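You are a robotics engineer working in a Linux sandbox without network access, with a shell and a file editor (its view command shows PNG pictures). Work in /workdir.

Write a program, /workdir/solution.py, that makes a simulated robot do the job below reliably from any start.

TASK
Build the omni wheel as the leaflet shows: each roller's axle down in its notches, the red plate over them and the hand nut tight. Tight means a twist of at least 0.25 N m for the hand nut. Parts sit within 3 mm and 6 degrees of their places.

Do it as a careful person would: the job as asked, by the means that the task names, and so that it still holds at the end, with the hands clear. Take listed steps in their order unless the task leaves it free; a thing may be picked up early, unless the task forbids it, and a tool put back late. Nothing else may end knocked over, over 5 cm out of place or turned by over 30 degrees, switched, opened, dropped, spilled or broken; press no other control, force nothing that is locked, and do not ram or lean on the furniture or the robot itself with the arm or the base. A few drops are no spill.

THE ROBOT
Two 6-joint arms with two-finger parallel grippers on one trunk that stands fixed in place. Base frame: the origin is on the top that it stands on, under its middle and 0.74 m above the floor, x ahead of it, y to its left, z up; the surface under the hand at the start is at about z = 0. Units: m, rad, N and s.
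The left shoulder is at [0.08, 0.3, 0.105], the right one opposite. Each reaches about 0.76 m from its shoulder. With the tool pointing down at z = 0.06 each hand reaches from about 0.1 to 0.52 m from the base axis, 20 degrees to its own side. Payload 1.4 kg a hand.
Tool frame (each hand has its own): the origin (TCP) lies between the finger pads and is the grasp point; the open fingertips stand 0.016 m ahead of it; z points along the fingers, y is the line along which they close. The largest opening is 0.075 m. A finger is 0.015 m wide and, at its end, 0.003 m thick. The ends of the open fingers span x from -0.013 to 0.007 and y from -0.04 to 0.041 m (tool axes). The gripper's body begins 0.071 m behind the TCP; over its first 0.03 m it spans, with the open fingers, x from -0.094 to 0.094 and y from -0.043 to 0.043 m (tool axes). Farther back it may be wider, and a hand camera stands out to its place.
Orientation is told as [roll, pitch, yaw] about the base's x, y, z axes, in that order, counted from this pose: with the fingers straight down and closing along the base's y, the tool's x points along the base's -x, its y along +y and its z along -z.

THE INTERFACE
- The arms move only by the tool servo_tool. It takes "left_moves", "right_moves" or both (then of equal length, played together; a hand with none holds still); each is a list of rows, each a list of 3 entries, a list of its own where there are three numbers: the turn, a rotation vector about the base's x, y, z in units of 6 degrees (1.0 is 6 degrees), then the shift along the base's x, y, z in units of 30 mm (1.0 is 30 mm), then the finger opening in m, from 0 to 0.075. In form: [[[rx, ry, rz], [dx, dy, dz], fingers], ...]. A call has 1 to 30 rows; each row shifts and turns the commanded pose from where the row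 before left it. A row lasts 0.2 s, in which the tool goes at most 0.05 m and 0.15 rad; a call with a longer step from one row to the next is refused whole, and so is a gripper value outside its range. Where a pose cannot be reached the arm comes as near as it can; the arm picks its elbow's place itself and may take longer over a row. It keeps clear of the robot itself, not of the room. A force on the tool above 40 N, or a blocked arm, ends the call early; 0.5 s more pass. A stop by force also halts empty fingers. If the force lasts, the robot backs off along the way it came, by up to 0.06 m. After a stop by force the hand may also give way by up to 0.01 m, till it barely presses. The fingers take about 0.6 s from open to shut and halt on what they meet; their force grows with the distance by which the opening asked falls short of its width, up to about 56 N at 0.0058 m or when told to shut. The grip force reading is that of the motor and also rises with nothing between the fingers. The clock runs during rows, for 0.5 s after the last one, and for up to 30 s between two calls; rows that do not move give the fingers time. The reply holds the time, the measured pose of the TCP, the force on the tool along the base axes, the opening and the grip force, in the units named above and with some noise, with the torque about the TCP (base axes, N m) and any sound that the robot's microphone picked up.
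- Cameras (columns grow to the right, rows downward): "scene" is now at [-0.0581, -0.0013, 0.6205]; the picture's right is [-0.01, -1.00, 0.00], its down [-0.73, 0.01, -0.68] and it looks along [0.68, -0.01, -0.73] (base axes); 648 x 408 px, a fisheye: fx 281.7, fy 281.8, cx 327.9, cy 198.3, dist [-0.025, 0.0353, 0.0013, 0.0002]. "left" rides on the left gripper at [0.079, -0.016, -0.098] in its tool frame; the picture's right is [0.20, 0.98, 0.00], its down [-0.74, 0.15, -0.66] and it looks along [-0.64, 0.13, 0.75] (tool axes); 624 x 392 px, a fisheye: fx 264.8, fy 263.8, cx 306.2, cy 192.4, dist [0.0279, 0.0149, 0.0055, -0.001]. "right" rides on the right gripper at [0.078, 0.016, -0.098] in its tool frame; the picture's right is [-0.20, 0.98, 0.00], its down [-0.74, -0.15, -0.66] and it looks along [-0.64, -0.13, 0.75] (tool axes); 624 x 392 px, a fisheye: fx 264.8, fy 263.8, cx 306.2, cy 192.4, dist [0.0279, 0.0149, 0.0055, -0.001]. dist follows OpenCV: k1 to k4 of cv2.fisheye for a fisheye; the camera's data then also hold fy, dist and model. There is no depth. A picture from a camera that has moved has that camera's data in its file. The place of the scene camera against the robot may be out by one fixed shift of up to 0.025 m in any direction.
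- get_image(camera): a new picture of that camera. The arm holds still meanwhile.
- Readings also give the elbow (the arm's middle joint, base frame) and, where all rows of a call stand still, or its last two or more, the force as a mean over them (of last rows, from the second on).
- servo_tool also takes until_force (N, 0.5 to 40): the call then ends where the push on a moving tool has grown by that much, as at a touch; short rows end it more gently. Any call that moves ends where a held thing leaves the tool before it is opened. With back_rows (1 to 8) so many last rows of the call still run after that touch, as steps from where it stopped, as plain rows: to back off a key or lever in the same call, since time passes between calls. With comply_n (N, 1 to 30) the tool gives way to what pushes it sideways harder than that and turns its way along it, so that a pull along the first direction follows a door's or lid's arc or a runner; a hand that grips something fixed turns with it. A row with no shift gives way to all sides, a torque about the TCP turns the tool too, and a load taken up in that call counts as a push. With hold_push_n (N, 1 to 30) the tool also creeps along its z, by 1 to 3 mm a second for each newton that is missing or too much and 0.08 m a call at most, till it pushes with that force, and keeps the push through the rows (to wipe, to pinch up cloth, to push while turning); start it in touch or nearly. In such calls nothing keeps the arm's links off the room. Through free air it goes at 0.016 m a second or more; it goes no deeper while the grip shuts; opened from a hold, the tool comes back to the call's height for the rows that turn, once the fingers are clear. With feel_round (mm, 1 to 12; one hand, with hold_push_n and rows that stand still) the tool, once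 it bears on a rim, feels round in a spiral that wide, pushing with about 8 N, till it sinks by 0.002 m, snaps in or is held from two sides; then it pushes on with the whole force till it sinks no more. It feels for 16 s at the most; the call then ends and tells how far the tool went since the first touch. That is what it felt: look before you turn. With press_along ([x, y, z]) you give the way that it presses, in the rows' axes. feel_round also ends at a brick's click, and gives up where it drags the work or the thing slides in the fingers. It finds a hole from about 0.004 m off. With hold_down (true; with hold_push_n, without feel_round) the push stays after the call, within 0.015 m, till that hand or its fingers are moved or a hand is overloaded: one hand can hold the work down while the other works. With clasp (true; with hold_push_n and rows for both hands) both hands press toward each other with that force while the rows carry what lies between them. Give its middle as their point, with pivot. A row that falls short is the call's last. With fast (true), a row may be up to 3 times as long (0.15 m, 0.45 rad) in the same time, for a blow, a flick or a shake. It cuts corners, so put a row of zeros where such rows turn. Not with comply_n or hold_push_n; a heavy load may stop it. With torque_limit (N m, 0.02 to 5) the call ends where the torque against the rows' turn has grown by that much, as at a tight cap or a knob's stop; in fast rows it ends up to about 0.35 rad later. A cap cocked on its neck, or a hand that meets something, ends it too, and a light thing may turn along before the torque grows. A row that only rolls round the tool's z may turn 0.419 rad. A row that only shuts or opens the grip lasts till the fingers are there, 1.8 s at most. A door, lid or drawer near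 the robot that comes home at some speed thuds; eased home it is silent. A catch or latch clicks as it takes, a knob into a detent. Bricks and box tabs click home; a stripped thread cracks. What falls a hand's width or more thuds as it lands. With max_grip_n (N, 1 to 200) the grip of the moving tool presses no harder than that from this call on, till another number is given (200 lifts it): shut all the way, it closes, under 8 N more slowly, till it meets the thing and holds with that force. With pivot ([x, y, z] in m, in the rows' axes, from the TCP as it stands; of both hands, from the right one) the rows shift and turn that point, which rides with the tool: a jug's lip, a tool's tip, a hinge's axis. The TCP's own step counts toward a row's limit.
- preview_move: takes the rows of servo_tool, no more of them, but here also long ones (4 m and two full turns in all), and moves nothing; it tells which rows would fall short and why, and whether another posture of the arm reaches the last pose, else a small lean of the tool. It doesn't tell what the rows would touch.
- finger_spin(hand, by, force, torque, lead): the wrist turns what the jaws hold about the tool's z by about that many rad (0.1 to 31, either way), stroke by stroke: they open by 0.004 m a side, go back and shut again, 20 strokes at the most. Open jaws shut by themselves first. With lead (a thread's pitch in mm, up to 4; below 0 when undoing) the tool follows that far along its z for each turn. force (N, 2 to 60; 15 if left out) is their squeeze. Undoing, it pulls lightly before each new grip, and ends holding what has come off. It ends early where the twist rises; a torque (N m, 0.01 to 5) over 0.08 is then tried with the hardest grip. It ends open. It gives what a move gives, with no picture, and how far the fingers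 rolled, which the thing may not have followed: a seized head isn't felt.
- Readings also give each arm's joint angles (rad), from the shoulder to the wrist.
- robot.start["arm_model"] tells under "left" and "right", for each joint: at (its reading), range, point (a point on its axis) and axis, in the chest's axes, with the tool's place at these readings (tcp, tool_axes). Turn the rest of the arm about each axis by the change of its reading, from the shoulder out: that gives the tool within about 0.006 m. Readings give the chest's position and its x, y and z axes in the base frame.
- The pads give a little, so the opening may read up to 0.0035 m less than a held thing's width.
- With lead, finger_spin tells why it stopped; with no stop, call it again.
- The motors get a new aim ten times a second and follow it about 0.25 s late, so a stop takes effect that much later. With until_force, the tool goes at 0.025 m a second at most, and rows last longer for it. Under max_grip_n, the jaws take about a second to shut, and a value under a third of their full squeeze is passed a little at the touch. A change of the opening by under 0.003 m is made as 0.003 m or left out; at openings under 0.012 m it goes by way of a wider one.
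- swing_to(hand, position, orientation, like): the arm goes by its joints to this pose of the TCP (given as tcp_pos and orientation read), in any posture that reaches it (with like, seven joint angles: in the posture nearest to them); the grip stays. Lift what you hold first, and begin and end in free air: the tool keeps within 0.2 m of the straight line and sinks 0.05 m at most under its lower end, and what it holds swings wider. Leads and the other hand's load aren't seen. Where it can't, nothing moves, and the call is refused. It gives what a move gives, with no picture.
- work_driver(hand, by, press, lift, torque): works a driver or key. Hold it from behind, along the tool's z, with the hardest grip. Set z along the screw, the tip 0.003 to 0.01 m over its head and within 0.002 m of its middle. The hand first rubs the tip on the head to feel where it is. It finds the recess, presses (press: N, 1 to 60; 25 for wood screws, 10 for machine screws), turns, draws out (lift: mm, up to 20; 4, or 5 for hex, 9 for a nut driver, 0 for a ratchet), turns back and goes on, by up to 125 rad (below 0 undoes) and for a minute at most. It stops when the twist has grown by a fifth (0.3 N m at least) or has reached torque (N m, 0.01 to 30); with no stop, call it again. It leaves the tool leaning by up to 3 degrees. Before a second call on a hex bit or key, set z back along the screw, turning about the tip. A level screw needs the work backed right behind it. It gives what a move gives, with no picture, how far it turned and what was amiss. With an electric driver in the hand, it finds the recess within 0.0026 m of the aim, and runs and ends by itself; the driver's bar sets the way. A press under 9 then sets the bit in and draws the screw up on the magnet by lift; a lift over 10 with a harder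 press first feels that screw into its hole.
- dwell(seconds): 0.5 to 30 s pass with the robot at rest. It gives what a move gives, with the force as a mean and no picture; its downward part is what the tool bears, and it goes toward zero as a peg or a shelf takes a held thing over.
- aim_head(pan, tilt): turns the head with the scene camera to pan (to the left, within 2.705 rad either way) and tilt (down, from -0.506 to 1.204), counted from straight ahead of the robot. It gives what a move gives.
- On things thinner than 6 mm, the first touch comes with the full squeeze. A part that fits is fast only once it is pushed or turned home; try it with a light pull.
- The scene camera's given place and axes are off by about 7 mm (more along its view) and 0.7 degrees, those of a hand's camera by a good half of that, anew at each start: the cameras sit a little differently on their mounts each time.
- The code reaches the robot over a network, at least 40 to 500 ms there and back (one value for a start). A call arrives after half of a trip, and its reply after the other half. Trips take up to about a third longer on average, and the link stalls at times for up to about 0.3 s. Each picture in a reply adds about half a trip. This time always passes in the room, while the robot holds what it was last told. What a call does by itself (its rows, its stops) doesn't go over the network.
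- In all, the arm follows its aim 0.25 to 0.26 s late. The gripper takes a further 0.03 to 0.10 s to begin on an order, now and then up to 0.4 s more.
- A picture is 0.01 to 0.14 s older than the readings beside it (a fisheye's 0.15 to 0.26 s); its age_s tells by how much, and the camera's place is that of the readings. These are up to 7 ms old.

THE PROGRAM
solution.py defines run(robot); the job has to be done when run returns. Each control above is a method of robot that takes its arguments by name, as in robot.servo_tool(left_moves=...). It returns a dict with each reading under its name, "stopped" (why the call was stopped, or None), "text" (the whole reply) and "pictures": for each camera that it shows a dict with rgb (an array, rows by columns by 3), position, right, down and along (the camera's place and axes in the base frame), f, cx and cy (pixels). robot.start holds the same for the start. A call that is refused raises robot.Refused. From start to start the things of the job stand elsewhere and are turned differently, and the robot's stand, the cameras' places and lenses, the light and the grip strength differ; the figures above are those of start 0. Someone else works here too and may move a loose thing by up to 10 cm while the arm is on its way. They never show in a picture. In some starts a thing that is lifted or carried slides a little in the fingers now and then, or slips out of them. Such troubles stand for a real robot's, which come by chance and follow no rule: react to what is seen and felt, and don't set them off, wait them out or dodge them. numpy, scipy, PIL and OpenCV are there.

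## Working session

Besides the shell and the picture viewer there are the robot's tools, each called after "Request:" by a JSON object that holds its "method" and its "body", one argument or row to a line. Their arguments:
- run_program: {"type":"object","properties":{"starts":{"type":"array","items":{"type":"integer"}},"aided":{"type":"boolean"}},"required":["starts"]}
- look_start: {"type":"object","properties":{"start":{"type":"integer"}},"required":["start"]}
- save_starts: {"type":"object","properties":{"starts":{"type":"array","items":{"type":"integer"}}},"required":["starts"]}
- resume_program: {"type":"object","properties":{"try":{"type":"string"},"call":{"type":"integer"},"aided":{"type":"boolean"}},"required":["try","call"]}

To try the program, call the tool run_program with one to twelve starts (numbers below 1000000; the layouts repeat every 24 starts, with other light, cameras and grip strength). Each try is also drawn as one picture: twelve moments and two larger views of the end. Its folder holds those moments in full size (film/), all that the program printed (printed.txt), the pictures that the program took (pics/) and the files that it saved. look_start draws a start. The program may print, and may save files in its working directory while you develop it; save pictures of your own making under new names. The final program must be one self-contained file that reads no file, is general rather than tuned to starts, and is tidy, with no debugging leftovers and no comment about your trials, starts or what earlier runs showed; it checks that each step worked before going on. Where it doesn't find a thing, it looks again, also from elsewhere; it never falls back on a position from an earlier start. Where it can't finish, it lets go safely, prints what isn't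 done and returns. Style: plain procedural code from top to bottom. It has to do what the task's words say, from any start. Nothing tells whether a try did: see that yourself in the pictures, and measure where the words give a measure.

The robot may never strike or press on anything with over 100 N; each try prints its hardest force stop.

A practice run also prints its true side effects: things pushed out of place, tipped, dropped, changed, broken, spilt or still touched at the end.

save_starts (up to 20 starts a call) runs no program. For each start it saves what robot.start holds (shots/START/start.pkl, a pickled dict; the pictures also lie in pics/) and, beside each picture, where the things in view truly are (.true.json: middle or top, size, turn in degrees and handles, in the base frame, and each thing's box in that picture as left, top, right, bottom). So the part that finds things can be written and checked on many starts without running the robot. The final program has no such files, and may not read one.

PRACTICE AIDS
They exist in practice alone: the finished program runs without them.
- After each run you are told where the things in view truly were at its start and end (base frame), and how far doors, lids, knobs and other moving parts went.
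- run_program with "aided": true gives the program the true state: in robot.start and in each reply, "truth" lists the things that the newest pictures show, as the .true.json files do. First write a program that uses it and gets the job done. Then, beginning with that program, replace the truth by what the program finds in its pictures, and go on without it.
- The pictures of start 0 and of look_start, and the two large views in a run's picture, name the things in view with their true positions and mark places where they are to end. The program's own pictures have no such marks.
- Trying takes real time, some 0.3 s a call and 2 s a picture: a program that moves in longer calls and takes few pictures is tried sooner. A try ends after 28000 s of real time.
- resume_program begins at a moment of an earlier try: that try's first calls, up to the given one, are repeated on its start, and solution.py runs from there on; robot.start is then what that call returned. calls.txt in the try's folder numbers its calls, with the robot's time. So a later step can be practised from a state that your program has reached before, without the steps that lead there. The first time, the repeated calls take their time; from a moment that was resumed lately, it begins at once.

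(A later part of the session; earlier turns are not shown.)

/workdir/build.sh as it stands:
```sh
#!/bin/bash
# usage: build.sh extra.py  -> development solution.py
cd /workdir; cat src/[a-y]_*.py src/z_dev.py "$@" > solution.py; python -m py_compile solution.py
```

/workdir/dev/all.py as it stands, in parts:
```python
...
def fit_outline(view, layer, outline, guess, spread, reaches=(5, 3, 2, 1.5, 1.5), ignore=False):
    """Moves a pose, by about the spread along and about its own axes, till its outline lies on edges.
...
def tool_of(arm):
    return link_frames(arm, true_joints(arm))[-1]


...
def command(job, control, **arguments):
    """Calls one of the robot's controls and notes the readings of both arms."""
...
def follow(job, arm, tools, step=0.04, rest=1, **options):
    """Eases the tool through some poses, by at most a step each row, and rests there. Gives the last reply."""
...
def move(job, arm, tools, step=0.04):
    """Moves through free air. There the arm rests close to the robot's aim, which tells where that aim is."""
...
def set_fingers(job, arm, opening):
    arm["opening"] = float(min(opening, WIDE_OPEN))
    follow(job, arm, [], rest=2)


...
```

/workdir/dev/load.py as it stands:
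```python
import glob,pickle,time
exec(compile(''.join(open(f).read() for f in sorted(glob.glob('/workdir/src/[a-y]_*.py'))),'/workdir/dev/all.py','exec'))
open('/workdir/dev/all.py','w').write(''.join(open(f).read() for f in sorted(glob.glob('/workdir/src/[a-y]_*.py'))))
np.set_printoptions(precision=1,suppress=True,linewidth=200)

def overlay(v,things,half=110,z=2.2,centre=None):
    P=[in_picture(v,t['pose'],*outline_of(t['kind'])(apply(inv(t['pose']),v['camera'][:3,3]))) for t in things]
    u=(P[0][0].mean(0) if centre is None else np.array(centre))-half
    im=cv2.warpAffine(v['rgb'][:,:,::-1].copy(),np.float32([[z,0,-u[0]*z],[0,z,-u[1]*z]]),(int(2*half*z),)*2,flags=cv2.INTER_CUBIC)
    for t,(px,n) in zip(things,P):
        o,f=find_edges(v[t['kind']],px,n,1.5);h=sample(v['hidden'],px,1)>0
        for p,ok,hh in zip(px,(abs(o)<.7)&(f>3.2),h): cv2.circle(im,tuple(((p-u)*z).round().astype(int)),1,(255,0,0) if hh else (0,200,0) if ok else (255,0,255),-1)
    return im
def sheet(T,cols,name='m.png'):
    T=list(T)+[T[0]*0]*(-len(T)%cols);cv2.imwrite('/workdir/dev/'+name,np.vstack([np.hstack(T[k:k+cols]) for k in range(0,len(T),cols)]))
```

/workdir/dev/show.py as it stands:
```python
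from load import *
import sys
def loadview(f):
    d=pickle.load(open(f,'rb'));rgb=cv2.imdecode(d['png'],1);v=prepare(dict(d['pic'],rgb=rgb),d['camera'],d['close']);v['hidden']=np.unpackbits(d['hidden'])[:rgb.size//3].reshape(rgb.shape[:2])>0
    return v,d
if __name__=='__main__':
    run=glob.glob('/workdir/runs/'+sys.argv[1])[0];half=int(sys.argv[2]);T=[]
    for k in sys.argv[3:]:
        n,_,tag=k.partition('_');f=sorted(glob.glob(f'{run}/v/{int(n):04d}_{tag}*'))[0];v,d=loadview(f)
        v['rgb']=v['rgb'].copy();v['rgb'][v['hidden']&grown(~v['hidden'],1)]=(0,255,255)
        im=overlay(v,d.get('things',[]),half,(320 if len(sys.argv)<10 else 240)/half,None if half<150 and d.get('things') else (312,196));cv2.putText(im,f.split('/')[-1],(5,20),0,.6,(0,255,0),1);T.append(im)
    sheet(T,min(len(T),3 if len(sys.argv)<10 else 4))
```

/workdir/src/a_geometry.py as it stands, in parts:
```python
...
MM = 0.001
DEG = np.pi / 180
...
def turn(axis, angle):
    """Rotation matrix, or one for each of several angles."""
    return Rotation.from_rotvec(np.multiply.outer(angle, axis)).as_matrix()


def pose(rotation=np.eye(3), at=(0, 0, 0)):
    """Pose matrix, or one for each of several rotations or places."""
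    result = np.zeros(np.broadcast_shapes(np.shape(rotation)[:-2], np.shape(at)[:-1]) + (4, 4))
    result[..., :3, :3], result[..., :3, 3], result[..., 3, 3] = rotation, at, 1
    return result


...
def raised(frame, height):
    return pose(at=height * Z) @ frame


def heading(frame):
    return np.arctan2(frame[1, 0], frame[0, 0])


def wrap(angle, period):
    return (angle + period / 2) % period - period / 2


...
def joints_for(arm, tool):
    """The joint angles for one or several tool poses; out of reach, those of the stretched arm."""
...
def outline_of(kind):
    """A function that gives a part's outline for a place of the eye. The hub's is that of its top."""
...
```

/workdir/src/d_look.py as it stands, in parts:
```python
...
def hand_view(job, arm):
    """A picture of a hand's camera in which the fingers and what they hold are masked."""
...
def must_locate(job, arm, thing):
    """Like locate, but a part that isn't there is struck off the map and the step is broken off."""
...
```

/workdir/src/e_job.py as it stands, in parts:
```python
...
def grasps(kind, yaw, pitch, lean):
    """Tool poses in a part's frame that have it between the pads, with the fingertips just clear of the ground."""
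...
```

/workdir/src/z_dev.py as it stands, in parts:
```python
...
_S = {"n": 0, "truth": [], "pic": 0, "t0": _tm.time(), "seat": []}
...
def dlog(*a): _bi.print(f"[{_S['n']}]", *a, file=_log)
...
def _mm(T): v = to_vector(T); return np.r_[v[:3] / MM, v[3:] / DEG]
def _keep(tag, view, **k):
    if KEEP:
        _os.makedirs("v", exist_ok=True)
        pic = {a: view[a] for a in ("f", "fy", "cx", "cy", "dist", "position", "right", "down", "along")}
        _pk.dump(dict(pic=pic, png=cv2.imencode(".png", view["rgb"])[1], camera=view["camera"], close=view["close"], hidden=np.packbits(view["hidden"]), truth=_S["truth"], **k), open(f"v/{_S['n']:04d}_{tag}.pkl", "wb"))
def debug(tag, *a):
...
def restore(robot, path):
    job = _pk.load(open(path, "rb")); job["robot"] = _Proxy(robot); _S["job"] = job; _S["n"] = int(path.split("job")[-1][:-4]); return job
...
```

Request:
{"method": "run_program", "body": {
  "starts": [21,13,18],
  "aided": true
}}

```text
start 21: the program ran to its end; ended at 729 s after 343 calls; force stops 0; side effects: omni roller is still touched; picture: runs/014_start21/film.png
truly, at the start (base frame, m): omni wheel hub middle [0.272, -0.078, 0.026], turned 113.0 degrees; rubber roller middle [0.183, 0.246, 0.012], turned -50.0 degrees; rubber roller middle [0.254, 0.226, 0.012], turned 125.0 degrees; rubber roller middle [0.395, 0.154, 0.012], turned -140.0 degrees; rubber roller middle [0.135, 0.032, 0.012], turned 178.0 degrees; rubber roller middle [0.102, -0.111, 0.012], turned 84.0 degrees; rubber roller middle [0.258, -0.22, 0.012], turned 7.0 degrees; rubber roller middle [0.435, -0.323, 0.012], turned 144.0 degrees; rubber roller middle [0.047, -0.11, 0.012], turned 52.0 degrees; clamp plate middle [0.258, -0.548, 0.009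], turned -108.0 degrees; hand nut middle [0.323, 0.265, 0.009], turned -149.0 degrees; roller rack middle [0.254, -0.315, 0.004], turned -90.0 degrees; roller rack middle [0.254, 0.115, 0.004], turned -90.0 degrees; leaflet middle [0.574, -0.014, 0.133], turned -103.0 degrees
truly, at the end (base frame, m): omni wheel hub middle [0.272, -0.079, 0.026], turned 113.0 degrees; rubber roller middle [0.18, 0.003, 0.057], turned -57.0 degrees; rubber roller middle [0.325, -0.056, 0.014], turned 112.0 degrees; rubber roller middle [0.325, -0.101, 0.014], turned -113.0 degrees; rubber roller middle [0.294, -0.025, 0.014], turned 157.0 degrees; rubber roller middle [0.218, -0.102, 0.014], turned 113.0 degrees; rubber roller middle [0.294, -0.132, 0.014], turned 22.0 degrees; rubber roller middle [0.249, -0.133, 0.014], turned 157.0 degrees; rubber roller middle [0.249, -0.025, 0.014], turned 23.0 degrees; clamp plate middle [0.258, -0.548, 0.009], turned -108.0 degrees; hand nut middle [0.323, 0.265, 0.009], turned -149.0 degrees; roller rack middle [0.254, 0.115, 0.004], turned -90.0 degrees; roller rack middle [0.254, -0.315, 0.004], turned -90.0 degrees; leaflet middle [0.574, -0.014, 0.133], turned -103.0 degrees
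[267] Setback: the hand can't bring the roller to its place
[275] Setback: the hand can't bring the roller to its place
[300] Setback: the hand can't bring the roller to its place
[308] Setback: the hand can't bring the roller to its place
[324] Setback: the right hand can't get at the roller
[343] Setback: the hand can't bring the roller to its place

start 13: the program ran to its end; ended at 795 s after 401 calls; force stops 0; side effects: omni nut is still touched; picture: runs/014_start13/film.png
truly, at the start (base frame, m): omni wheel hub middle [0.188, -0.052, 0.026], turned 31.0 degrees; rubber roller middle [0.438, 0.279, 0.012], turned -174.0 degrees; rubber roller middle [0.35, 0.048, 0.012], turned -6.0 degrees; rubber roller middle [0.27, 0.434, 0.012], turned 167.0 degrees; rubber roller middle [0.056, 0.09, 0.012], turned 126.0 degrees; rubber roller middle [0.228, -0.32, 0.012], turned 120.0 degrees; rubber roller middle [0.365, -0.122, 0.012], turned 91.0 degrees; rubber roller middle [0.331, -0.059, 0.012], turned 130.0 degrees; rubber roller middle [0.395, -0.286, 0.012], turned 105.0 degrees; clamp plate middle [0.364, -0.422, 0.009], turned 73.0 degrees; hand nut middle [0.445, 0.408, 0.009], turned 129.0 degrees; roller rack middle [0.342, 0.18, 0.004], turned -111.0 degrees; roller rack middle [0.254, -0.215, 0.004], turned -90.0 degrees; leaflet middle [0.567, -0.005, 0.133], turned -83.0 degrees
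truly, at the end (base frame, m): omni wheel hub middle [0.209, 0.03, 0.026], turned 33.0 degrees; rubber roller middle [0.16, -0.002, 0.014], turned -56.0 degrees; rubber roller middle [0.24, -0.019, 0.014], turned 33.0 degrees; rubber roller middle [0.178, 0.078, 0.014], turned -147.0 degrees; rubber roller middle [0.152, 0.042, 0.014], turned 78.0 degrees; rubber roller middle [0.221, 0.087, 0.014], turned 168.0 degrees; rubber roller middle [0.257, 0.061, 0.014], turned 123.0 degrees; rubber roller middle [0.197, -0.027, 0.014], turned 168.0 degrees; rubber roller middle [0.265, 0.018, 0.014], turned -102.0 degrees; clamp plate middle [0.209, 0.03, 0.026], turned 123.0 degrees; hand nut middle [0.208, 0.029, 0.056], turned -22.0 degrees; roller rack middle [0.342, 0.18, 0.004], turned -111.0 degrees; roller rack middle [0.254, -0.215, 0.004], turned -90.0 degrees; leaflet middle [0.567, -0.005, 0.133], turned -83.0 degrees
[95] Setback: the roller doesn't go down into its notches
[169] Setback: the roller doesn't go down into its notches

start 18: the program ran to its end; ended at 742 s after 355 calls; force stops 0; side effects: omni nut is still touched; picture: runs/014_start18/film.png
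truly, at the start (base frame, m): omni wheel hub middle [0.332, -0.197, 0.026], turned -46.0 degrees; rubber roller middle [0.089, 0.041, 0.012], turned 172.0 degrees; rubber roller middle [0.368, -0.085, 0.012], turned -149.0 degrees; rubber roller middle [0.201, 0.152, 0.012], turned -39.0 degrees; rubber roller middle [0.402, -0.273, 0.012], turned -38.0 degrees; rubber roller middle [0.224, -0.244, 0.012], turned 87.0 degrees; rubber roller middle [0.625, -0.319, 0.012], turned -117.0 degrees; rubber roller middle [0.253, -0.32, 0.012], turned -122.0 degrees; rubber roller middle [0.326, -0.425, 0.012], turned -130.0 degrees; clamp plate middle [0.726, -0.392, 0.009], turned 39.0 degrees; hand nut middle [0.281, 0.054, 0.009], turned 50.0 degrees; roller rack middle [0.473, -0.326, 0.004], turned -45.0 degrees; leaflet middle [0.615, -0.03, 0.133], turned -56.0 degrees; roller rack middle [0.169, -0.022, 0.004], turned -45.0 degrees
truly, at the end (base frame, m): omni wheel hub middle [0.33, -0.199, 0.026], turned -48.0 degrees; rubber roller middle [0.373, -0.159, 0.014], turned 132.0 degrees; rubber roller middle [0.291, -0.156, 0.014], turned -138.0 degrees; rubber roller middle [0.272, -0.197, 0.014], turned -93.0 degrees; rubber roller middle [0.388, -0.202, 0.014], turned 87.0 degrees; rubber roller middle [0.287, -0.238, 0.014], turned 132.0 degrees; rubber roller middle [0.333, -0.14, 0.014], turned -3.0 degrees; rubber roller middle [0.369, -0.241, 0.014], turned -138.0 degrees; rubber roller middle [0.328, -0.257, 0.014], turned 177.0 degrees; clamp plate middle [0.33, -0.199, 0.026], turned 42.0 degrees; hand nut middle [0.33, -0.2, 0.056], turned 172.0 degrees; roller rack middle [0.473, -0.326, 0.004], turned -45.0 degrees; roller rack middle [0.169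, -0.022, 0.004], turned -45.0 degrees; leaflet middle [0.615, -0.03, 0.133], turned -56.0 degrees
[51] Setback: the roller doesn't go down into its notches
[189] Setback: the roller could not be lined up with its place
```

```bash
cd /workdir; for s in 21 13 18; do echo == $s; grep -h "line 0" runs/014_start$s/dbg.txt | cut -c1-36 | sed 's/line 0.0//' | paste -sd' ' ; done; tail -n 12 runs/014_start13/dbg.txt | cut -c1-200; grep -h "seats" runs/014*/dbg.txt | grep -o "[0-9]:[0-9.]*/[0-9.]*" | cut -d/ -f2 | sort -n | uniq -c | paste -sd' '; awk '/^\[3[6-9]\]|^\[4[0-9]\]/' runs/014_start18/dbg.txt | grep -v "lag\|learn" | cut -c1-180
```

```text
== 21
[40]  [ 1.1  0.1 -0.8] [0.4  [63]  [-0.5 -0.3  0.2] [ 0.3 [86]  [ 0.7 -0.1 -0.9] [ 0.1 [111]  [ 0.4 -0.  -0.9] [-0. [154]  [-0.2  0.2 -0.1] [-0. [195]  [ 0.4  0.2 -0.7] [-0. [236]  [ 1.4  0.1 -0.6] [-0.
== 13
[42]  [0.4 0.2 1. ] [-0.3  0 [63]  [ 1.3  0.3 -1.3] [0.1  [86]  [ 0.9  0.4 10. ] [0.7  [90]  [ 1.1  0.3 10. ] [0.9  [94]  [1.3 0.2 9.9] [0.8 0.5 [112]  [ 0.3 -0.2 -1.1] [0.1 [135]  [ 0.2 -0.3 -1.1] [-0. [158]  [ 0.6 -1.   3. ] [-0. [162]  [ 0.7 -1.4  3.3] [ 0. [168]  [ 0.5 -0.6  2.9] [-0. [203]  [ 0.9 -0.1 -1.7] [-0. [224]  [ 1.1 -0.3  2.6] [-0. [228]  [ 0.7 -0.1 -1.4] [-0. [272]  [ 0.4  0.1 -1.4] [-0. [318]  [0.7 1.6 3. ] [-0.2   [322]  [ 0.4  0.1 -0.8] [-0. [358]  [ 1.3 -0.5  0.3] [-0. [401]  [ 1.1 -0.3 -7.6] [-0.
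== 18
[40]  [0.9 0.8 4.5] [ 0.2  0 [46]  [ 0.3 -1.2  3.7] [0.2  [50]  [ 0.6 -0.8  2.5] [0.1  [65]  [ 0.1 -0.  -0.9] [ 0.  [86]  [ 1.  -0.2 -1.3] [ 0.  [107]  [ 0.6 -0.2 -0.7] [-0. [130]  [ 1.  -0.  -0.7] [0.1 [155]  [-1.8  1.1 10.1] [ 0. [159]  [1.1 0.2 0.9] [-0.2   [221]  [ 0.   0.1 -1.1] [-0. [242]  [1.2 0.5 3.4] [ 0.4   [254]  [ 1.   0.6 -0.7] [ 0. [277]  [ 0.3 -0.2 -1.1] [ 0. [333]  [ 0.3  0.2 -0.1] [ 0. [355]  [ 0.5 -0.1 -7.2] [-0.
[397] held nut fit 0.92/0.89 seen 0.53 [-0.2 -0.1 23.5] axis [  0.1  -0.4 -57.3] was [ 0.  -0.1 23.3] at [208.9  24.8  76.2] ([0.209, 0.027, 0.088], -23.0, 1)
[397] line 8.0 [-0.7 -2.1 15.9] [ 0.9  0.5 -0.7]
[398]   > servo r 6 [ -0.3   0.3 -14.5]  t 790.5 [205.6  28.4  85.1] F [0.6, 1.1, 0.1] Tz 0.01 w 0.0349 
[398] lag [1.  1.1 1.4] [-0.   0.4 -0.4]
[399] learn plate fit 0.76 seen 0.72 sur 0 miss [-0.1  0.   0.1 -0.   0.2  0. ] err [ 0.6  0.6 -0.4  0.4 -2.7  0.6] at [208.9  27.1  16.6   0.    0.1  77.8] ([0.209, 0.03, 0.026], 123.0, 0)
[399] held nut fit 0.88/0.90 seen 0.54 [-0.4 -0.3 23.7] axis [  0.9  -0.  -57.3] was [-0.2 -0.1 23.5] at [208.7  27.8  61.7] ([0.209, 0.03, 0.073], -23.0, 0)
[399] line 8.0 [0.6 0.5 1.3] [-0.4  1.2 -0.3]
[399] MARK over stud 849
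[400]   > servo r 13 [ -0.2   0.1 -17.9]  t 794.8 [204.8  27.7  67.9] F [0.2, 0.3, 0.1] Tz -0.04 w 0.0349 
[401] learn plate fit 0.78 seen 0.74 sur 0 miss [-0.1 -0.4 -0.3 -0.1  0.1 -0.1] err [ 0.6  0.6 -0.4  0.4 -2.7  0.7] at [209.   27.1  16.6   0.    0.   77.8] ([0.209, 0.03, 0.026], 123.0, 0)
[401] line 0.0 [ 1.1 -0.3 -7.6] [-0.1  0.4 -0. ]
[401] MARK end 854
      3 0.2      13 0.3      43 0.4      48 0.5      25 0.6      20 0.7       3 0.8       3 0.9
[36] held roller fit 0.85/0.90 seen 0.60 [-1.9  0.1 10.8] axis [57.3 -1.6  1.5] was [-2.  -0.2 10.8] at [ 331.4 -251.6   33.6] ([0.33, -0.253, 0.036], -1.0, 1)
[36] line 18.0 [-0.5 -1.6  2. ] [-0.9  0.5  0.8]
[37]   > servo r 4 [ 0.6 -1.8 -0.3]  t 80.4 [ 327.  -256.8   43.5] F [0.8, 0.7, -0.8] Tz -0.05 w 0.0224 
[38] held roller fit 0.87/0.88 seen 0.60 [-1.4  0.2 10.1] axis [57.2 -2.6  2.5] was [-1.9  0.1 10.8] at [ 330.6 -253.9   32.7] ([0.33, -0.256, 0.035], -2.0, 1)
[38] line 18.0 [-1.1  0.5  1.2] [-0.2  1.   1.2]
[39]   > servo r 28 [  0.7  -0.5 -23.8]  t 87.6 [ 328.9 -256.5   28.3] F [1.0, 0.5, 6.2] Tz 0.01 w 0.0224 
[40] line 0.0 [0.9 0.8 4.5] [ 0.2  0.5 -0.1]
[41]   > servo r 11 [-0.1  0.5 22.7]  t 91.4 [ 327.6 -256.    37.5] F [0.9, -0.9, -1.6] Tz 0.07 w 0.0224 
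[42] held roller fit 0.95/0.90 seen 0.60 [-1.7 -0.  10.5] axis [57.3 -0.6  1.4] was [-1.4  0.2 10.1] at [ 331.9 -254.3   26.4] ([0.331, -0.256, 0.028], -3.0, 3)
[42] line 18.0 [ 1.   1.4 -5.4] [ 2.1 -1.5 -2.1]
[43]   > servo r 4 [-1.6  1.9  1.3]  t 93.8 [ 327.3 -253.6   41.9] F [3.3, -0.1, -1.6] Tz 0.03 w 0.0224 
[44] held roller fit 0.92/0.93 seen 0.61 [-1.5  0.1 10.2] axis [57.3 -1.1 -0.3] was [-1.7 -0.  10.5] at [ 331.5 -252.1   30.5] ([0.33, -0.254, 0.032], -1.0, 1)
[44] line 18.0 [-0.1 -1.  -1.1] [ 0.4 -1.9  0.4]
[45]   > servo r 28 [  0.3  -0.2 -23.5]  t 100.9 [ 327.3 -253.9   27.7] F [0.3, -0.4, 5.4] Tz 0.0 w 0.0224 
[46] line 0.0 [ 0.3 -1.2  3.7] [0.2 0.5 0.6]
[47]   > servo r 11 [ 0.3 -0.2 22.8]  t 104.7 [ 325.9 -254.1   39.2] F [0.1, -0.5, -0.6] Tz 0.02 w 0.0224 
[48] held roller fit 0.89/0.93 seen 0.60 [-1.8 -0.  10.7] axis [57.3 -1.2  1.7] was [-1.5  0.1 10.2] at [ 330.8 -252.4   28. ] ([0.329, -0.254, 0.03], -1.0, 1)
[48] line 18.0 [-0.3 -0.7 -3.9] [0.6 1.7 0.8]
[49]   > servo r 27 [ -0.8   0.1 -21.6]  t 111.6 [ 327.  -253.5   27.3] F [-0.2, -0.9, 2.5] Tz 0.01 w 0.0224 
```

View /workdir/runs/014_start21/film.png

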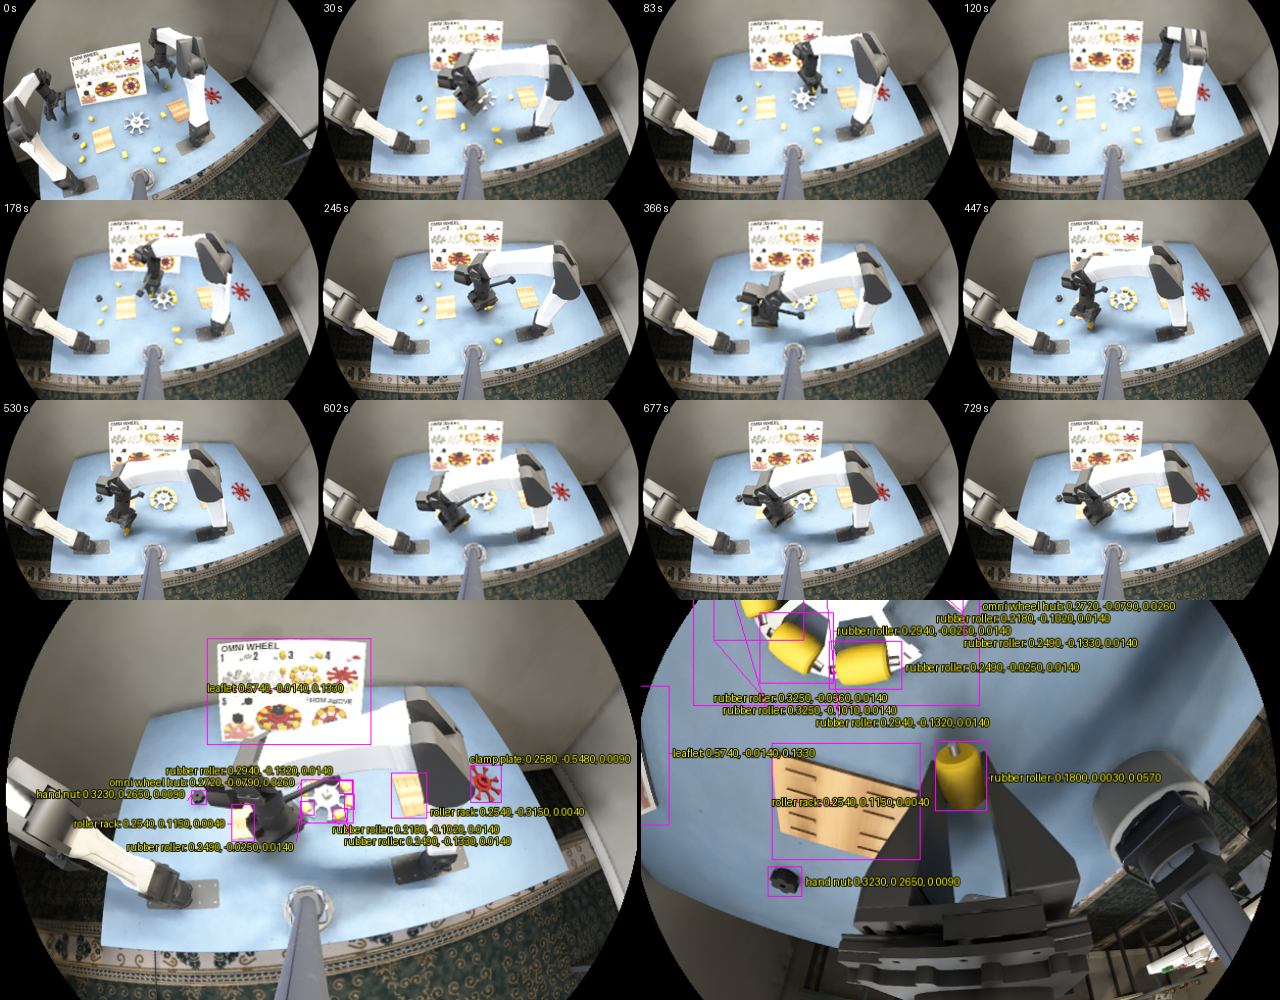

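```bash
cd /workdir; grep survey runs/014_start21/dbg.txt | tail -n 1 | cut -c1-700; awk '/^\[7[7-9]\]|^\[8[0-6]\]/' runs/014_start13/dbg.txt | grep -v "lag" | cut -c1-200; cd dev; cat > crop.py <<'EOF'
from show import *
T=[]
for a in sys.argv[1:]:
    r,n=a.split(':');v,d=loadview(sorted(glob.glob(f'/workdir/runs/{r}/v/{int(n):04d}_*'))[-1])
    im=cv2.resize(v['rgb'][120:300,225:385,::-1],None,fx=2.2,fy=2.2,interpolation=cv2.INTER_CUBIC);im=np.uint8(255*(im/255)**.65);cv2.putText(im,a,(5,20),0,.6,(0,255,0),1);T.append(im)
sheet(T,4)
EOF
python crop.py 014_start13:{84,86,156,158} 014_start18:{38,40,46,50}
```

```text
[333] survey h1.00[271. -85.] n1.00[326. 266.] n0.80[-94. 290.] n0.65[172. -60.] n0.58[361. 143.] n0.47[-91. 319.] n0.43[  40. -215.] r1.00[180.   4.] p0.97[ 261. -551.] n0.47[233. -18.] n0.58[  40. -245.] n1.00[488.  45.] n0.63[190. -69.] n0.58[ 234. -148.] n0.57[151. 343.]
[77]   > servo r 11 [-4.8  1.9 54.2]  t 143.9 [338.9  51.4  68.4] F [-0.4, -0.4, -0.9] Tz 0.0 w 0.0223 
[78] held roller fit 0.78/0.74 seen 0.63 [-0.6 -0.2 11.8] axis [-56.7   1.4   8.2] was [-0.6 -1.4 12.2] at [345.2  47.9  57.2] ([0.344, 0.05, 0.057], -6.0, 10)
[79]   > servo r 8 [-120.    34.4    3.1]  t 146.6 [221.5  87.4  73.4] F [-0.9, -2.9, -2.9] Tz 0.07 w 0.0223 
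[80] learn hub fit 0.99 seen 0.81 sur 3841 miss [ 0.5  4.2  1.9 -0.3 -0.5 -0. ] err [ 0.2  0.6 -0.6  0.5 -2.3  0.8] at [209.4  30.1   0.   -0.   -0.   30.6] ([0.211, 0.031, 0.026], 31.0, 0)
[80] held roller fit 0.77/0.91 seen 0.63 [-1.5 -0.4 13.1] axis [-56.8   0.8   7.1] was [-0.6 -0.2 11.8] at [228.7  83.2  58.5] ([0.228, 0.085, 0.061], -14.0, 11)
[80] line 18.0 [ 9.3  2.2 25.7] [ 0.3  1.  -0.4]
[81]   > servo r 9 [ -3.    4.2 -28.6]  t 149.5 [218.5  90.6  50.1] F [0.6, 0.0, 1.0] Tz -0.05 w 0.0223 
[82] learn hub fit 0.97 seen 0.76 sur 0 miss [ 0.2 -0.2 -0.4 -0.  -0.1  0. ] err [ 0.2  0.6 -0.6  0.6 -2.2  0.8] at [209.4  29.9   0.   -0.   -0.   30.6] ([0.211, 0.031, 0.026], 31.0, 0)
[82] held roller fit 0.60/0.71 seen 0.64 [-0.9 -0.9 12. ] axis [-57.1  -2.9   3.2] was [-1.5 -0.4 13.1] at [224.3  86.   36.1] ([0.224, 0.088, 0.038], -14.0, 11)
[82] line 18.0 [ 1.7 -0.6  3.4] [ 0.2  0.7 -0.1]
[83]   > servo r 4 [-0.5 -0.3 -0.6]  t 151.3 [217.6  89.5  47. ] F [1.7, 4.7, 1.9] Tz -0.03 w 0.0223 
[84] learn hub fit 0.97 seen 0.72 sur 1 miss [ 0.5 -0.5  0.2 -0.  -0.1 -0. ] err [ 0.3  0.6 -0.6  0.6 -2.2  0.9] at [209.4  29.9   0.   -0.   -0.   30.6] ([0.211, 0.031, 0.026], 31.0, 0)
[84] held roller fit 0.60/0.64 seen 0.64 [-0.9 -0.8 11.8] axis [-57.2  -2.7   2.4] was [-1.5 -0.4 13.1] at [223.1  85.   33. ] ([0.223, 0.087, 0.035], -14.0, 11)
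[84] line 18.0 [0.2 0.7 0.2] [-0.   0.4 -0.1]
[85]   > servo r 28 [  0.5  -0.1 -22.7]  t 158.0 [216.7  90.3  38.1] F [1.6, 0.9, 6.2] Tz 0.01 w 0.0223 
[86] learn hub fit 0.96 seen 0.70 sur 1 miss [ 0.2  0.  -0.7  0.   0.  -0. ] err [ 0.3  0.5 -0.6  0.6 -2.2  0.9] at [209.3  29.8   0.   -0.   -0.   30.6] ([0.211, 0.031, 0.026], 31.0, 0)
[86] line 0.0 [ 0.9  0.4 10. ] [0.7 0.5 0.2]
```

View /workdir/dev/m.png

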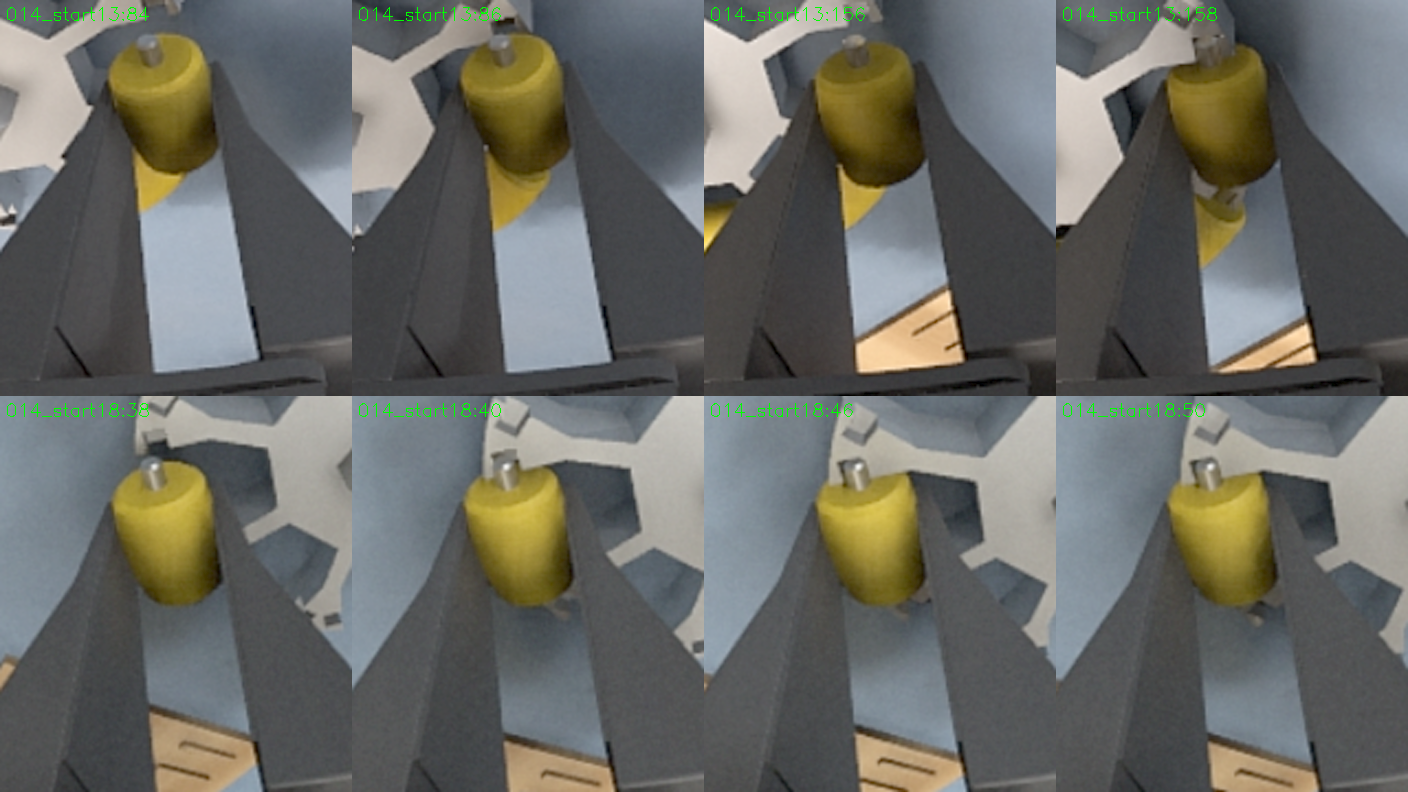

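```bash
cd /workdir; tail -n 3 runs/014_start18/calls.txt | cut -c1-200; ls runs/014_start18/*.pkl | tail -n 3; cat > dev/x2.py <<'EOF'
def tr():
    return [(t["name"][-5:], np.round(np.array(t["centre"])*1000,1), t["yaw"], t["tilt"]) for t in _S["truth"] if t["name"][-3:] in ("nut", "hub")]
def run(robot):
    job = restore(robot, "/workdir/runs/014_start18/job355.pkl"); arm = job["builder"]
    follow(job, arm, [raised(tool_of(arm), -10 * MM)], 3 * MM)
    hand_view(job, arm); dlog(tr())
    follow(job, arm, [raised(tool_of(arm), -2 * MM)], 3 * MM)
    for k in range(4):
        r = command(job, "finger_spin", hand="right", by=[6, 20, 31, 31][k], force=15, lead=1.25)
        dlog(r["right_joint angles"])
        hand_view(job, arm); dlog(tr())
    debug("mark", job, "spun")
EOF
./build.sh dev/x2.py
```

```text
353 736.9 s get_image
354 741.5 s servo_tool
355 742.0 s get_image
runs/014_start18/job59.pkl
runs/014_start18/job69.pkl
runs/014_start18/job90.pkl
```

Request:
{"method": "resume_program", "body": {
  "try": "014_start18",
  "call": 355,
  "aided": true
}}

```text
start 18: the program ran to its end; ended at 863 s after 11 calls; force stops 0; side effects: omni nut is still touched; picture: runs/015_start18/film.png
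truly, at the start (base frame, m): omni wheel hub middle [0.332, -0.197, 0.026], turned -46.0 degrees; rubber roller middle [0.089, 0.041, 0.012], turned 172.0 degrees; rubber roller middle [0.368, -0.085, 0.012], turned -149.0 degrees; rubber roller middle [0.201, 0.152, 0.012], turned -39.0 degrees; rubber roller middle [0.402, -0.273, 0.012], turned -38.0 degrees; rubber roller middle [0.224, -0.244, 0.012], turned 87.0 degrees; rubber roller middle [0.625, -0.319, 0.012], turned -117.0 degrees; rubber roller middle [0.253, -0.32, 0.012], turned -122.0 degrees; rubber roller middle [0.326, -0.425, 0.012], turned -130.0 degrees; clamp plate middle [0.726, -0.392, 0.009], turned 39.0 degrees; hand nut middle [0.281, 0.054, 0.009], turned 50.0 degrees; roller rack middle [0.473, -0.326, 0.004], turned -45.0 degrees; leaflet middle [0.615, -0.03, 0.133], turned -56.0 degrees; roller rack middle [0.169, -0.022, 0.004], turned -45.0 degrees
truly, at the end (base frame, m): omni wheel hub middle [0.34, -0.194, 0.026], turned -59.0 degrees; rubber roller middle [0.39, -0.164, 0.014], turned 121.0 degrees; rubber roller middle [0.31, -0.144, 0.014], turned -149.0 degrees; rubber roller middle [0.284, -0.18, 0.014], turned -104.0 degrees; rubber roller middle [0.396, -0.208, 0.014], turned 76.0 degrees; rubber roller middle [0.29, -0.224, 0.014], turned 121.0 degrees; rubber roller middle [0.354, -0.137, 0.014], turned -14.0 degrees; rubber roller middle [0.37, -0.243, 0.014], turned -149.0 degrees; rubber roller middle [0.326, -0.25, 0.014], turned 166.0 degrees; clamp plate middle [0.34, -0.194, 0.026], turned 31.0 degrees; hand nut middle [0.34, -0.194, 0.051], turned -32.0 degrees; roller rack middle [0.473, -0.326, 0.004], turned -45.0 degrees; roller rack middle [0.169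, -0.022, 0.004], turned -45.0 degrees; leaflet middle [0.615, -0.03, 0.133], turned -56.0 degrees
```

```bash
cd /workdir; cut -c1-520 runs/015_start18/dbg.txt
```

```text
[356]   > servo r 7 [-0.5  0.6 -6.9]  t 744.5 [ 332.4 -199.4   64.3] F [3.1, 2.0, 4.3] Tz -0.05 w 0.035 
[357] [('l hub', array([ 330., -199.,   27.]), -48.0, 1), ('d nut', array([ 330., -199.,   52.]), 172.0, 1)]
[358]   > servo r 6 [-0.   0.3  3.9]  t 747.2 [ 332.2 -199.3   64.5] F [0.0, 0.5, 0.5] Tz -0.03 w 0.035 
[359]   > finge r 0 0.0 {'hand': 'right', 'by': 6, 'force': 15, 'lead': 1.25} t 777.9 [ 335.4 -198.2   61.8] F [-0.6, 1.2, 0.1] Tz 0.04 w 0.0386 the arm has no room for the strokes fingers rolled: 3.543 strokes: 5 stopped: the arm has no room for the strokes
[359] [0.202, 0.035, 0.0, 2.049, 1.066, 1.538, 2.053]
[360] [('l hub', array([ 338., -196.,   26.]), -59.0, 0), ('d nut', array([ 338., -197.,   51.]), -27.0, 0)]
[361]   > finge r 0 0.0 {'hand': 'right', 'by': 20, 'force': 15, 'lead': 1.25} t 805.4 [ 335.  -203.4   58.7] F [1.1, 0.7, 0.1] Tz 0.03 w 0.0344 the arm has no room for the strokes fingers rolled: 0.052 strokes: 3 stopped: the arm has no room for the strokes
[361] [0.185, 0.038, 0.0, 2.056, 1.066, 1.538, 2.053]
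[362] [('l hub', array([ 338., -196.,   26.]), -59.0, 0), ('d nut', array([ 338., -196.,   51.]), -32.0, 0)]
[363]   > finge r 0 0.0 {'hand': 'right', 'by': 31, 'force': 15, 'lead': 1.25} t 859.4 [ 333.9 -216.9   60.4] F [-0.2, -0.7, -0.4] Tz 0.0 w 0.0 the grip shut on nothing fingers rolled: 0.017 strokes: 1 stopped: the grip shut on nothing
[363] [0.134, 0.026, 0.0, 2.063, 1.082, 1.532, 2.053]
[364] [('l hub', array([ 340., -194.,   26.]), -59.0, 0), ('d nut', array([ 340., -194.,   51.]), -32.0, 0)]
[365]   > finge r 0 0.0 {'hand': 'right', 'by': 31, 'force': 15, 'lead': 1.25} t 862.4 [ 333.9 -216.9   60.4] F [-0.1, -0.4, 0.4] Tz -0.01 w 0.0 the jaws are shut, and hold nothing fingers rolled: 0.0 strokes: 0 stopped: the jaws are shut, and hold nothing
[365] [0.134, 0.026, 0.0, 2.063, 1.082, 1.532, 2.053]
[366] [('l hub', array([ 340., -194.,   26.]), -59.0, 0), ('d nut', array([ 340., -194.,   51.]), -32.0, 0)]
[366] MARK spun 942
```

View /workdir/runs/015_start18/film.png

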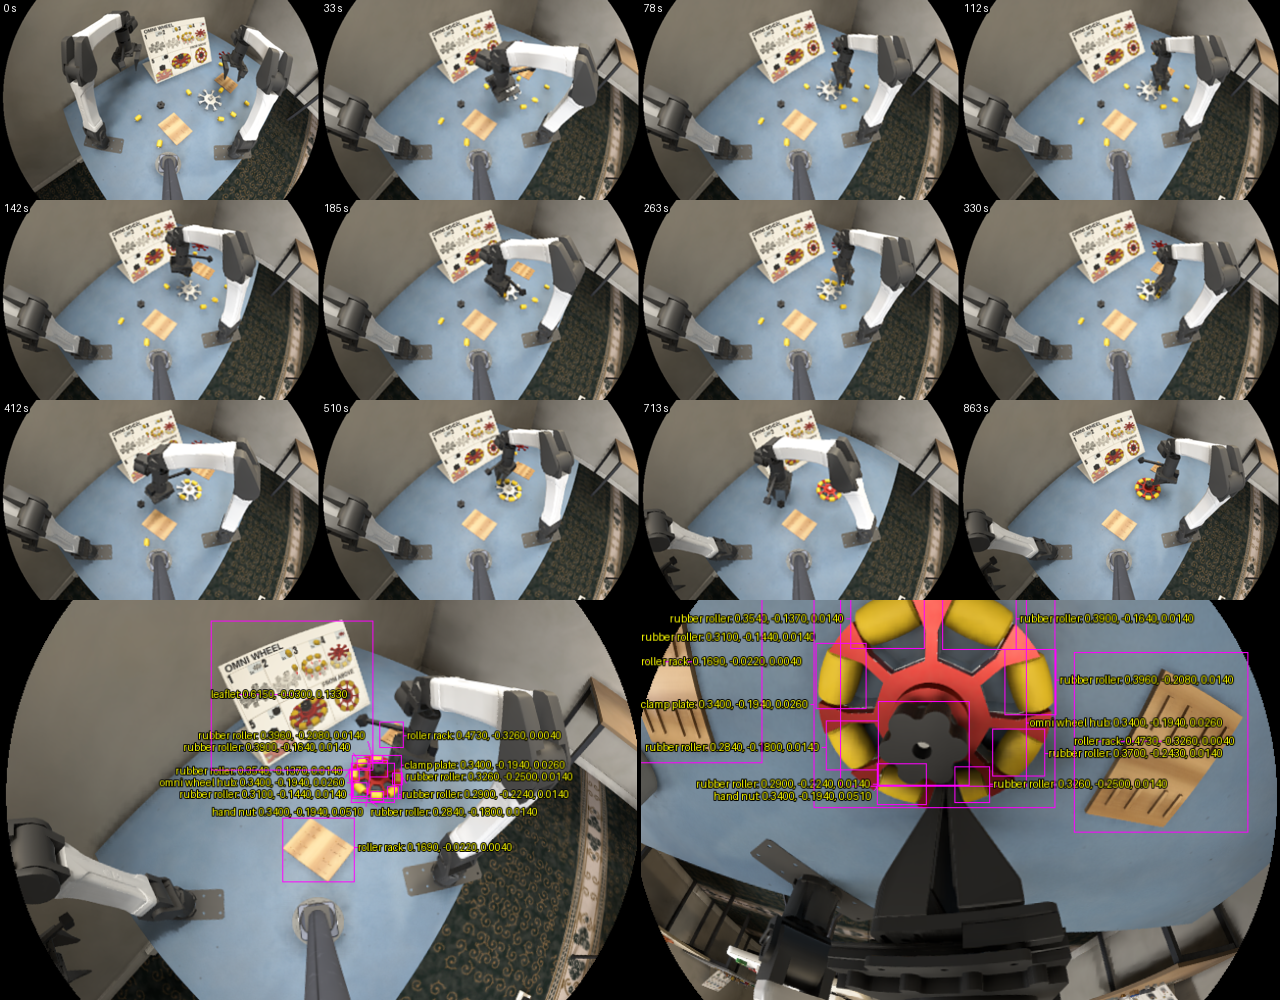

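```bash
cd /workdir; cat > dev/x2.py <<'EOF'
def tr():
    return [(t["name"][-5:], np.round(np.array(t["centre"])*1000,1), t["yaw"], t["tilt"]) for t in _S["truth"] if t["name"][-3:] in ("nut", "hub")]
def see_nut(job, arm, nut):
    view = must_locate(job, arm, job["wheel"])
    plate = job["wheel"]["pose"]
    guess = plate @ pose(turn(Z, heading(nut) - heading(plate)), (inv(plate) @ nut)[2, 3] * Z)
    f = fit_outline(view, "nut", outline_of("nut"), guess, [0.05 * MM, 0.05 * MM, 5 * MM, 0.1 * DEG, 0.1 * DEG, 20 * DEG])
    dlog("nut", round(f["fit"], 2), round(f["seen"], 2), _mm(inv(plate) @ f["pose"]), tr())
    _keep("nut", view, things=[dict(f, kind="nut")])
    return f["pose"]
def run(robot):
    job = restore(robot, "/workdir/runs/014_start18/job355.pkl"); arm = job["builder"]
    follow(job, arm, [raised(tool_of(arm), -8 * MM)], 3 * MM)
    hold = grasps("nut", np.zeros(1), np.zeros(1), np.zeros(1))[0]
    inhand = arm["held"]["pose"]; arm["held"] = None
    for k in range(19):
        tool = raised(tool_of(arm), -2 * MM); c = job["wheel"]["pose"][:3, 3]
        arc = lambda tool, a: pose(at=c) @ pose(turn(Z, np.linspace(0, a, 12)[1:])) @ pose(at=-c) @ tool
        follow(job, arm, arc(tool, -160 * DEG))
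        nut = tool_of(arm) @ inhand
        set_fingers(job, arm, 54 * MM)
        nut = see_nut(job, arm, nut)
        c = nut[:3, 3]
        a = wrap(heading(tool_of(arm)) - heading(nut @ hold), 2 * np.pi); a0 = round(a / (60 * DEG)) * 60 * DEG
        here = pose(turn(Z, heading(nut) + a0), c) @ hold
        back = 180 * DEG if joints_for(arm, here)[5] + np.pi < 1.85 else 120 * DEG
        move(job, arm, arc(here, back))
        set_fingers(job, arm, 0); inhand = inv(hold)
        debug("mark", job, "spun", k)
EOF
./build.sh dev/x2.py
```

```text
(no output)
```

Request:
{"method": "resume_program", "body": {
  "try": "014_start18",
  "call": 355,
  "aided": true
}}

```text
start 18: the program crashed; ended at 755 s after 5 calls; force stops 0; side effects: none; picture: runs/016_start18/film.png
truly, at the start (base frame, m): omni wheel hub middle [0.332, -0.197, 0.026], turned -46.0 degrees; rubber roller middle [0.089, 0.041, 0.012], turned 172.0 degrees; rubber roller middle [0.368, -0.085, 0.012], turned -149.0 degrees; rubber roller middle [0.201, 0.152, 0.012], turned -39.0 degrees; rubber roller middle [0.402, -0.273, 0.012], turned -38.0 degrees; rubber roller middle [0.224, -0.244, 0.012], turned 87.0 degrees; rubber roller middle [0.625, -0.319, 0.012], turned -117.0 degrees; rubber roller middle [0.253, -0.32, 0.012], turned -122.0 degrees; rubber roller middle [0.326, -0.425, 0.012], turned -130.0 degrees; clamp plate middle [0.726, -0.392, 0.009], turned 39.0 degrees; hand nut middle [0.281, 0.054, 0.009], turned 50.0 degrees; roller rack middle [0.473, -0.326, 0.004], turned -45.0 degrees; leaflet middle [0.615, -0.03, 0.133], turned -56.0 degrees; roller rack middle [0.169, -0.022, 0.004], turned -45.0 degrees
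truly, at the end (base frame, m): omni wheel hub middle [0.331, -0.198, 0.026], turned -58.0 degrees; rubber roller middle [0.38, -0.166, 0.014], turned 122.0 degrees; rubber roller middle [0.3, -0.148, 0.014], turned -148.0 degrees; rubber roller middle [0.274, -0.186, 0.014], turned -103.0 degrees; rubber roller middle [0.387, -0.211, 0.014], turned 77.0 degrees; rubber roller middle [0.282, -0.229, 0.014], turned 122.0 degrees; rubber roller middle [0.344, -0.141, 0.014], turned -13.0 degrees; rubber roller middle [0.362, -0.246, 0.014], turned -148.0 degrees; rubber roller middle [0.318, -0.254, 0.014], turned 167.0 degrees; clamp plate middle [0.331, -0.198, 0.026], turned 32.0 degrees; hand nut middle [0.331, -0.198, 0.051], turned 13.0 degrees; roller rack middle [0.473, -0.326, 0.004], turned -45.0 degrees; roller rack middle [0.169, -0.022, 0.004], turned -45.0 degrees; leaflet middle [0.615, -0.03, 0.133], turned -56.0 degrees
Traceback (most recent call last):
  File "solution.py", line 1342, in run
    nut = see_nut(job, arm, nut)
  File "solution.py", line 1324, in see_nut
    view = must_locate(job, arm, job["wheel"])
  File "solution.py", line 914, in must_locate
    raise RuntimeError(f"the {thing['kind']} is not where it was last seen")
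RuntimeError: the plate is not where it was last seen
```

```bash
cd /workdir; grep "\] nut" runs/016_start18/dbg.txt | sed 's/array//g' | cut -c1-170; grep MARK runs/016_start18/dbg.txt | paste -sd' '; tail -n 24 runs/016_start18/dbg.txt | cut -c1-170
```

```text
[356]   > servo r 6 [-0.5  0.6 -4.9]  t 744.3 [ 332.  -199.    64.6] F [3.0, 1.5, 2.8] Tz -0.05 w 0.035 
[357]   > servo r 30 [-1.9 -0.8  2.4]  t 751.2 [ 328.4 -196.9   63.6] F [-2.3, 0.1, -0.8] Tz 0.11 w 0.035 
[358]   > servo r 4 [-0.1  0.  -0. ]  t 752.9 [ 328.8 -197.    63.6] F [3.4, 1.2, 1.6] Tz 0.1 w 0.035 
[359]   > servo r 2 [0. 0. 0.]  t 754.4 [ 328.9 -197.8   63.4] F [2.0, 1.7, 0.6] Tz 0.05 w 0.0538 
[360] missing plate [ 332.5 -200.1   16.4    0.5    0.    42.9]
```

```bash
cd /workdir/dev; python show.py 016_start18 120 360; cp m.png m1.png; python show.py 014_start13 120 399_l; python -c "
import cv2,numpy as np
cv2.imwrite('m.png',np.hstack([cv2.imread(f)[:639] for f in ('m1.png','m.png')]))"; grep -h "learn plate" ../runs/014_start1[38]/dbg.txt | cut -c1-60 | paste -sd' '
```

```text
[335] learn plate fit 0.77 seen 0.96 sur 13376 miss [-9.7 -2 [337] learn plate fit 0.77 seen 0.95 sur 0 miss [-0.3 -0.1 - [339] learn plate fit 0.84 seen 0.91 sur 0 miss [-0.2 -0.  - [364] learn plate fit 0.70 seen 0.84 sur 5343 miss [ 1.7  0. [397] learn plate fit 0.70 seen 0.74 sur 1541 miss [ 1.3  0. [399] learn plate fit 0.76 seen 0.72 sur 0 miss [-0.1  0.    [401] learn plate fit 0.78 seen 0.74 sur 0 miss [-0.1 -0.4 - [296] learn plate fit 0.92 seen 1.00 sur 69257 miss [ 5.   8 [298] learn plate fit 0.86 seen 1.00 sur 1 miss [-0.2  0.3   [314] learn plate fit 0.85 seen 0.94 sur 20662 miss [-4.6  2 [316] learn plate fit 0.91 seen 0.83 sur 0 miss [ 0.4 -0.    [338] learn plate fit 0.70 seen 0.90 sur 12295 miss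 [ 0.2 -1 [351] learn plate fit 0.77 seen 0.80 sur 5018 miss [-0.  -2. [353] learn plate fit 0.73 seen 0.76 sur 0 miss [-0.4 -0.1 - [355] learn plate fit 0.75 seen 0.74 sur 0 miss [-0.2  0.2  
```

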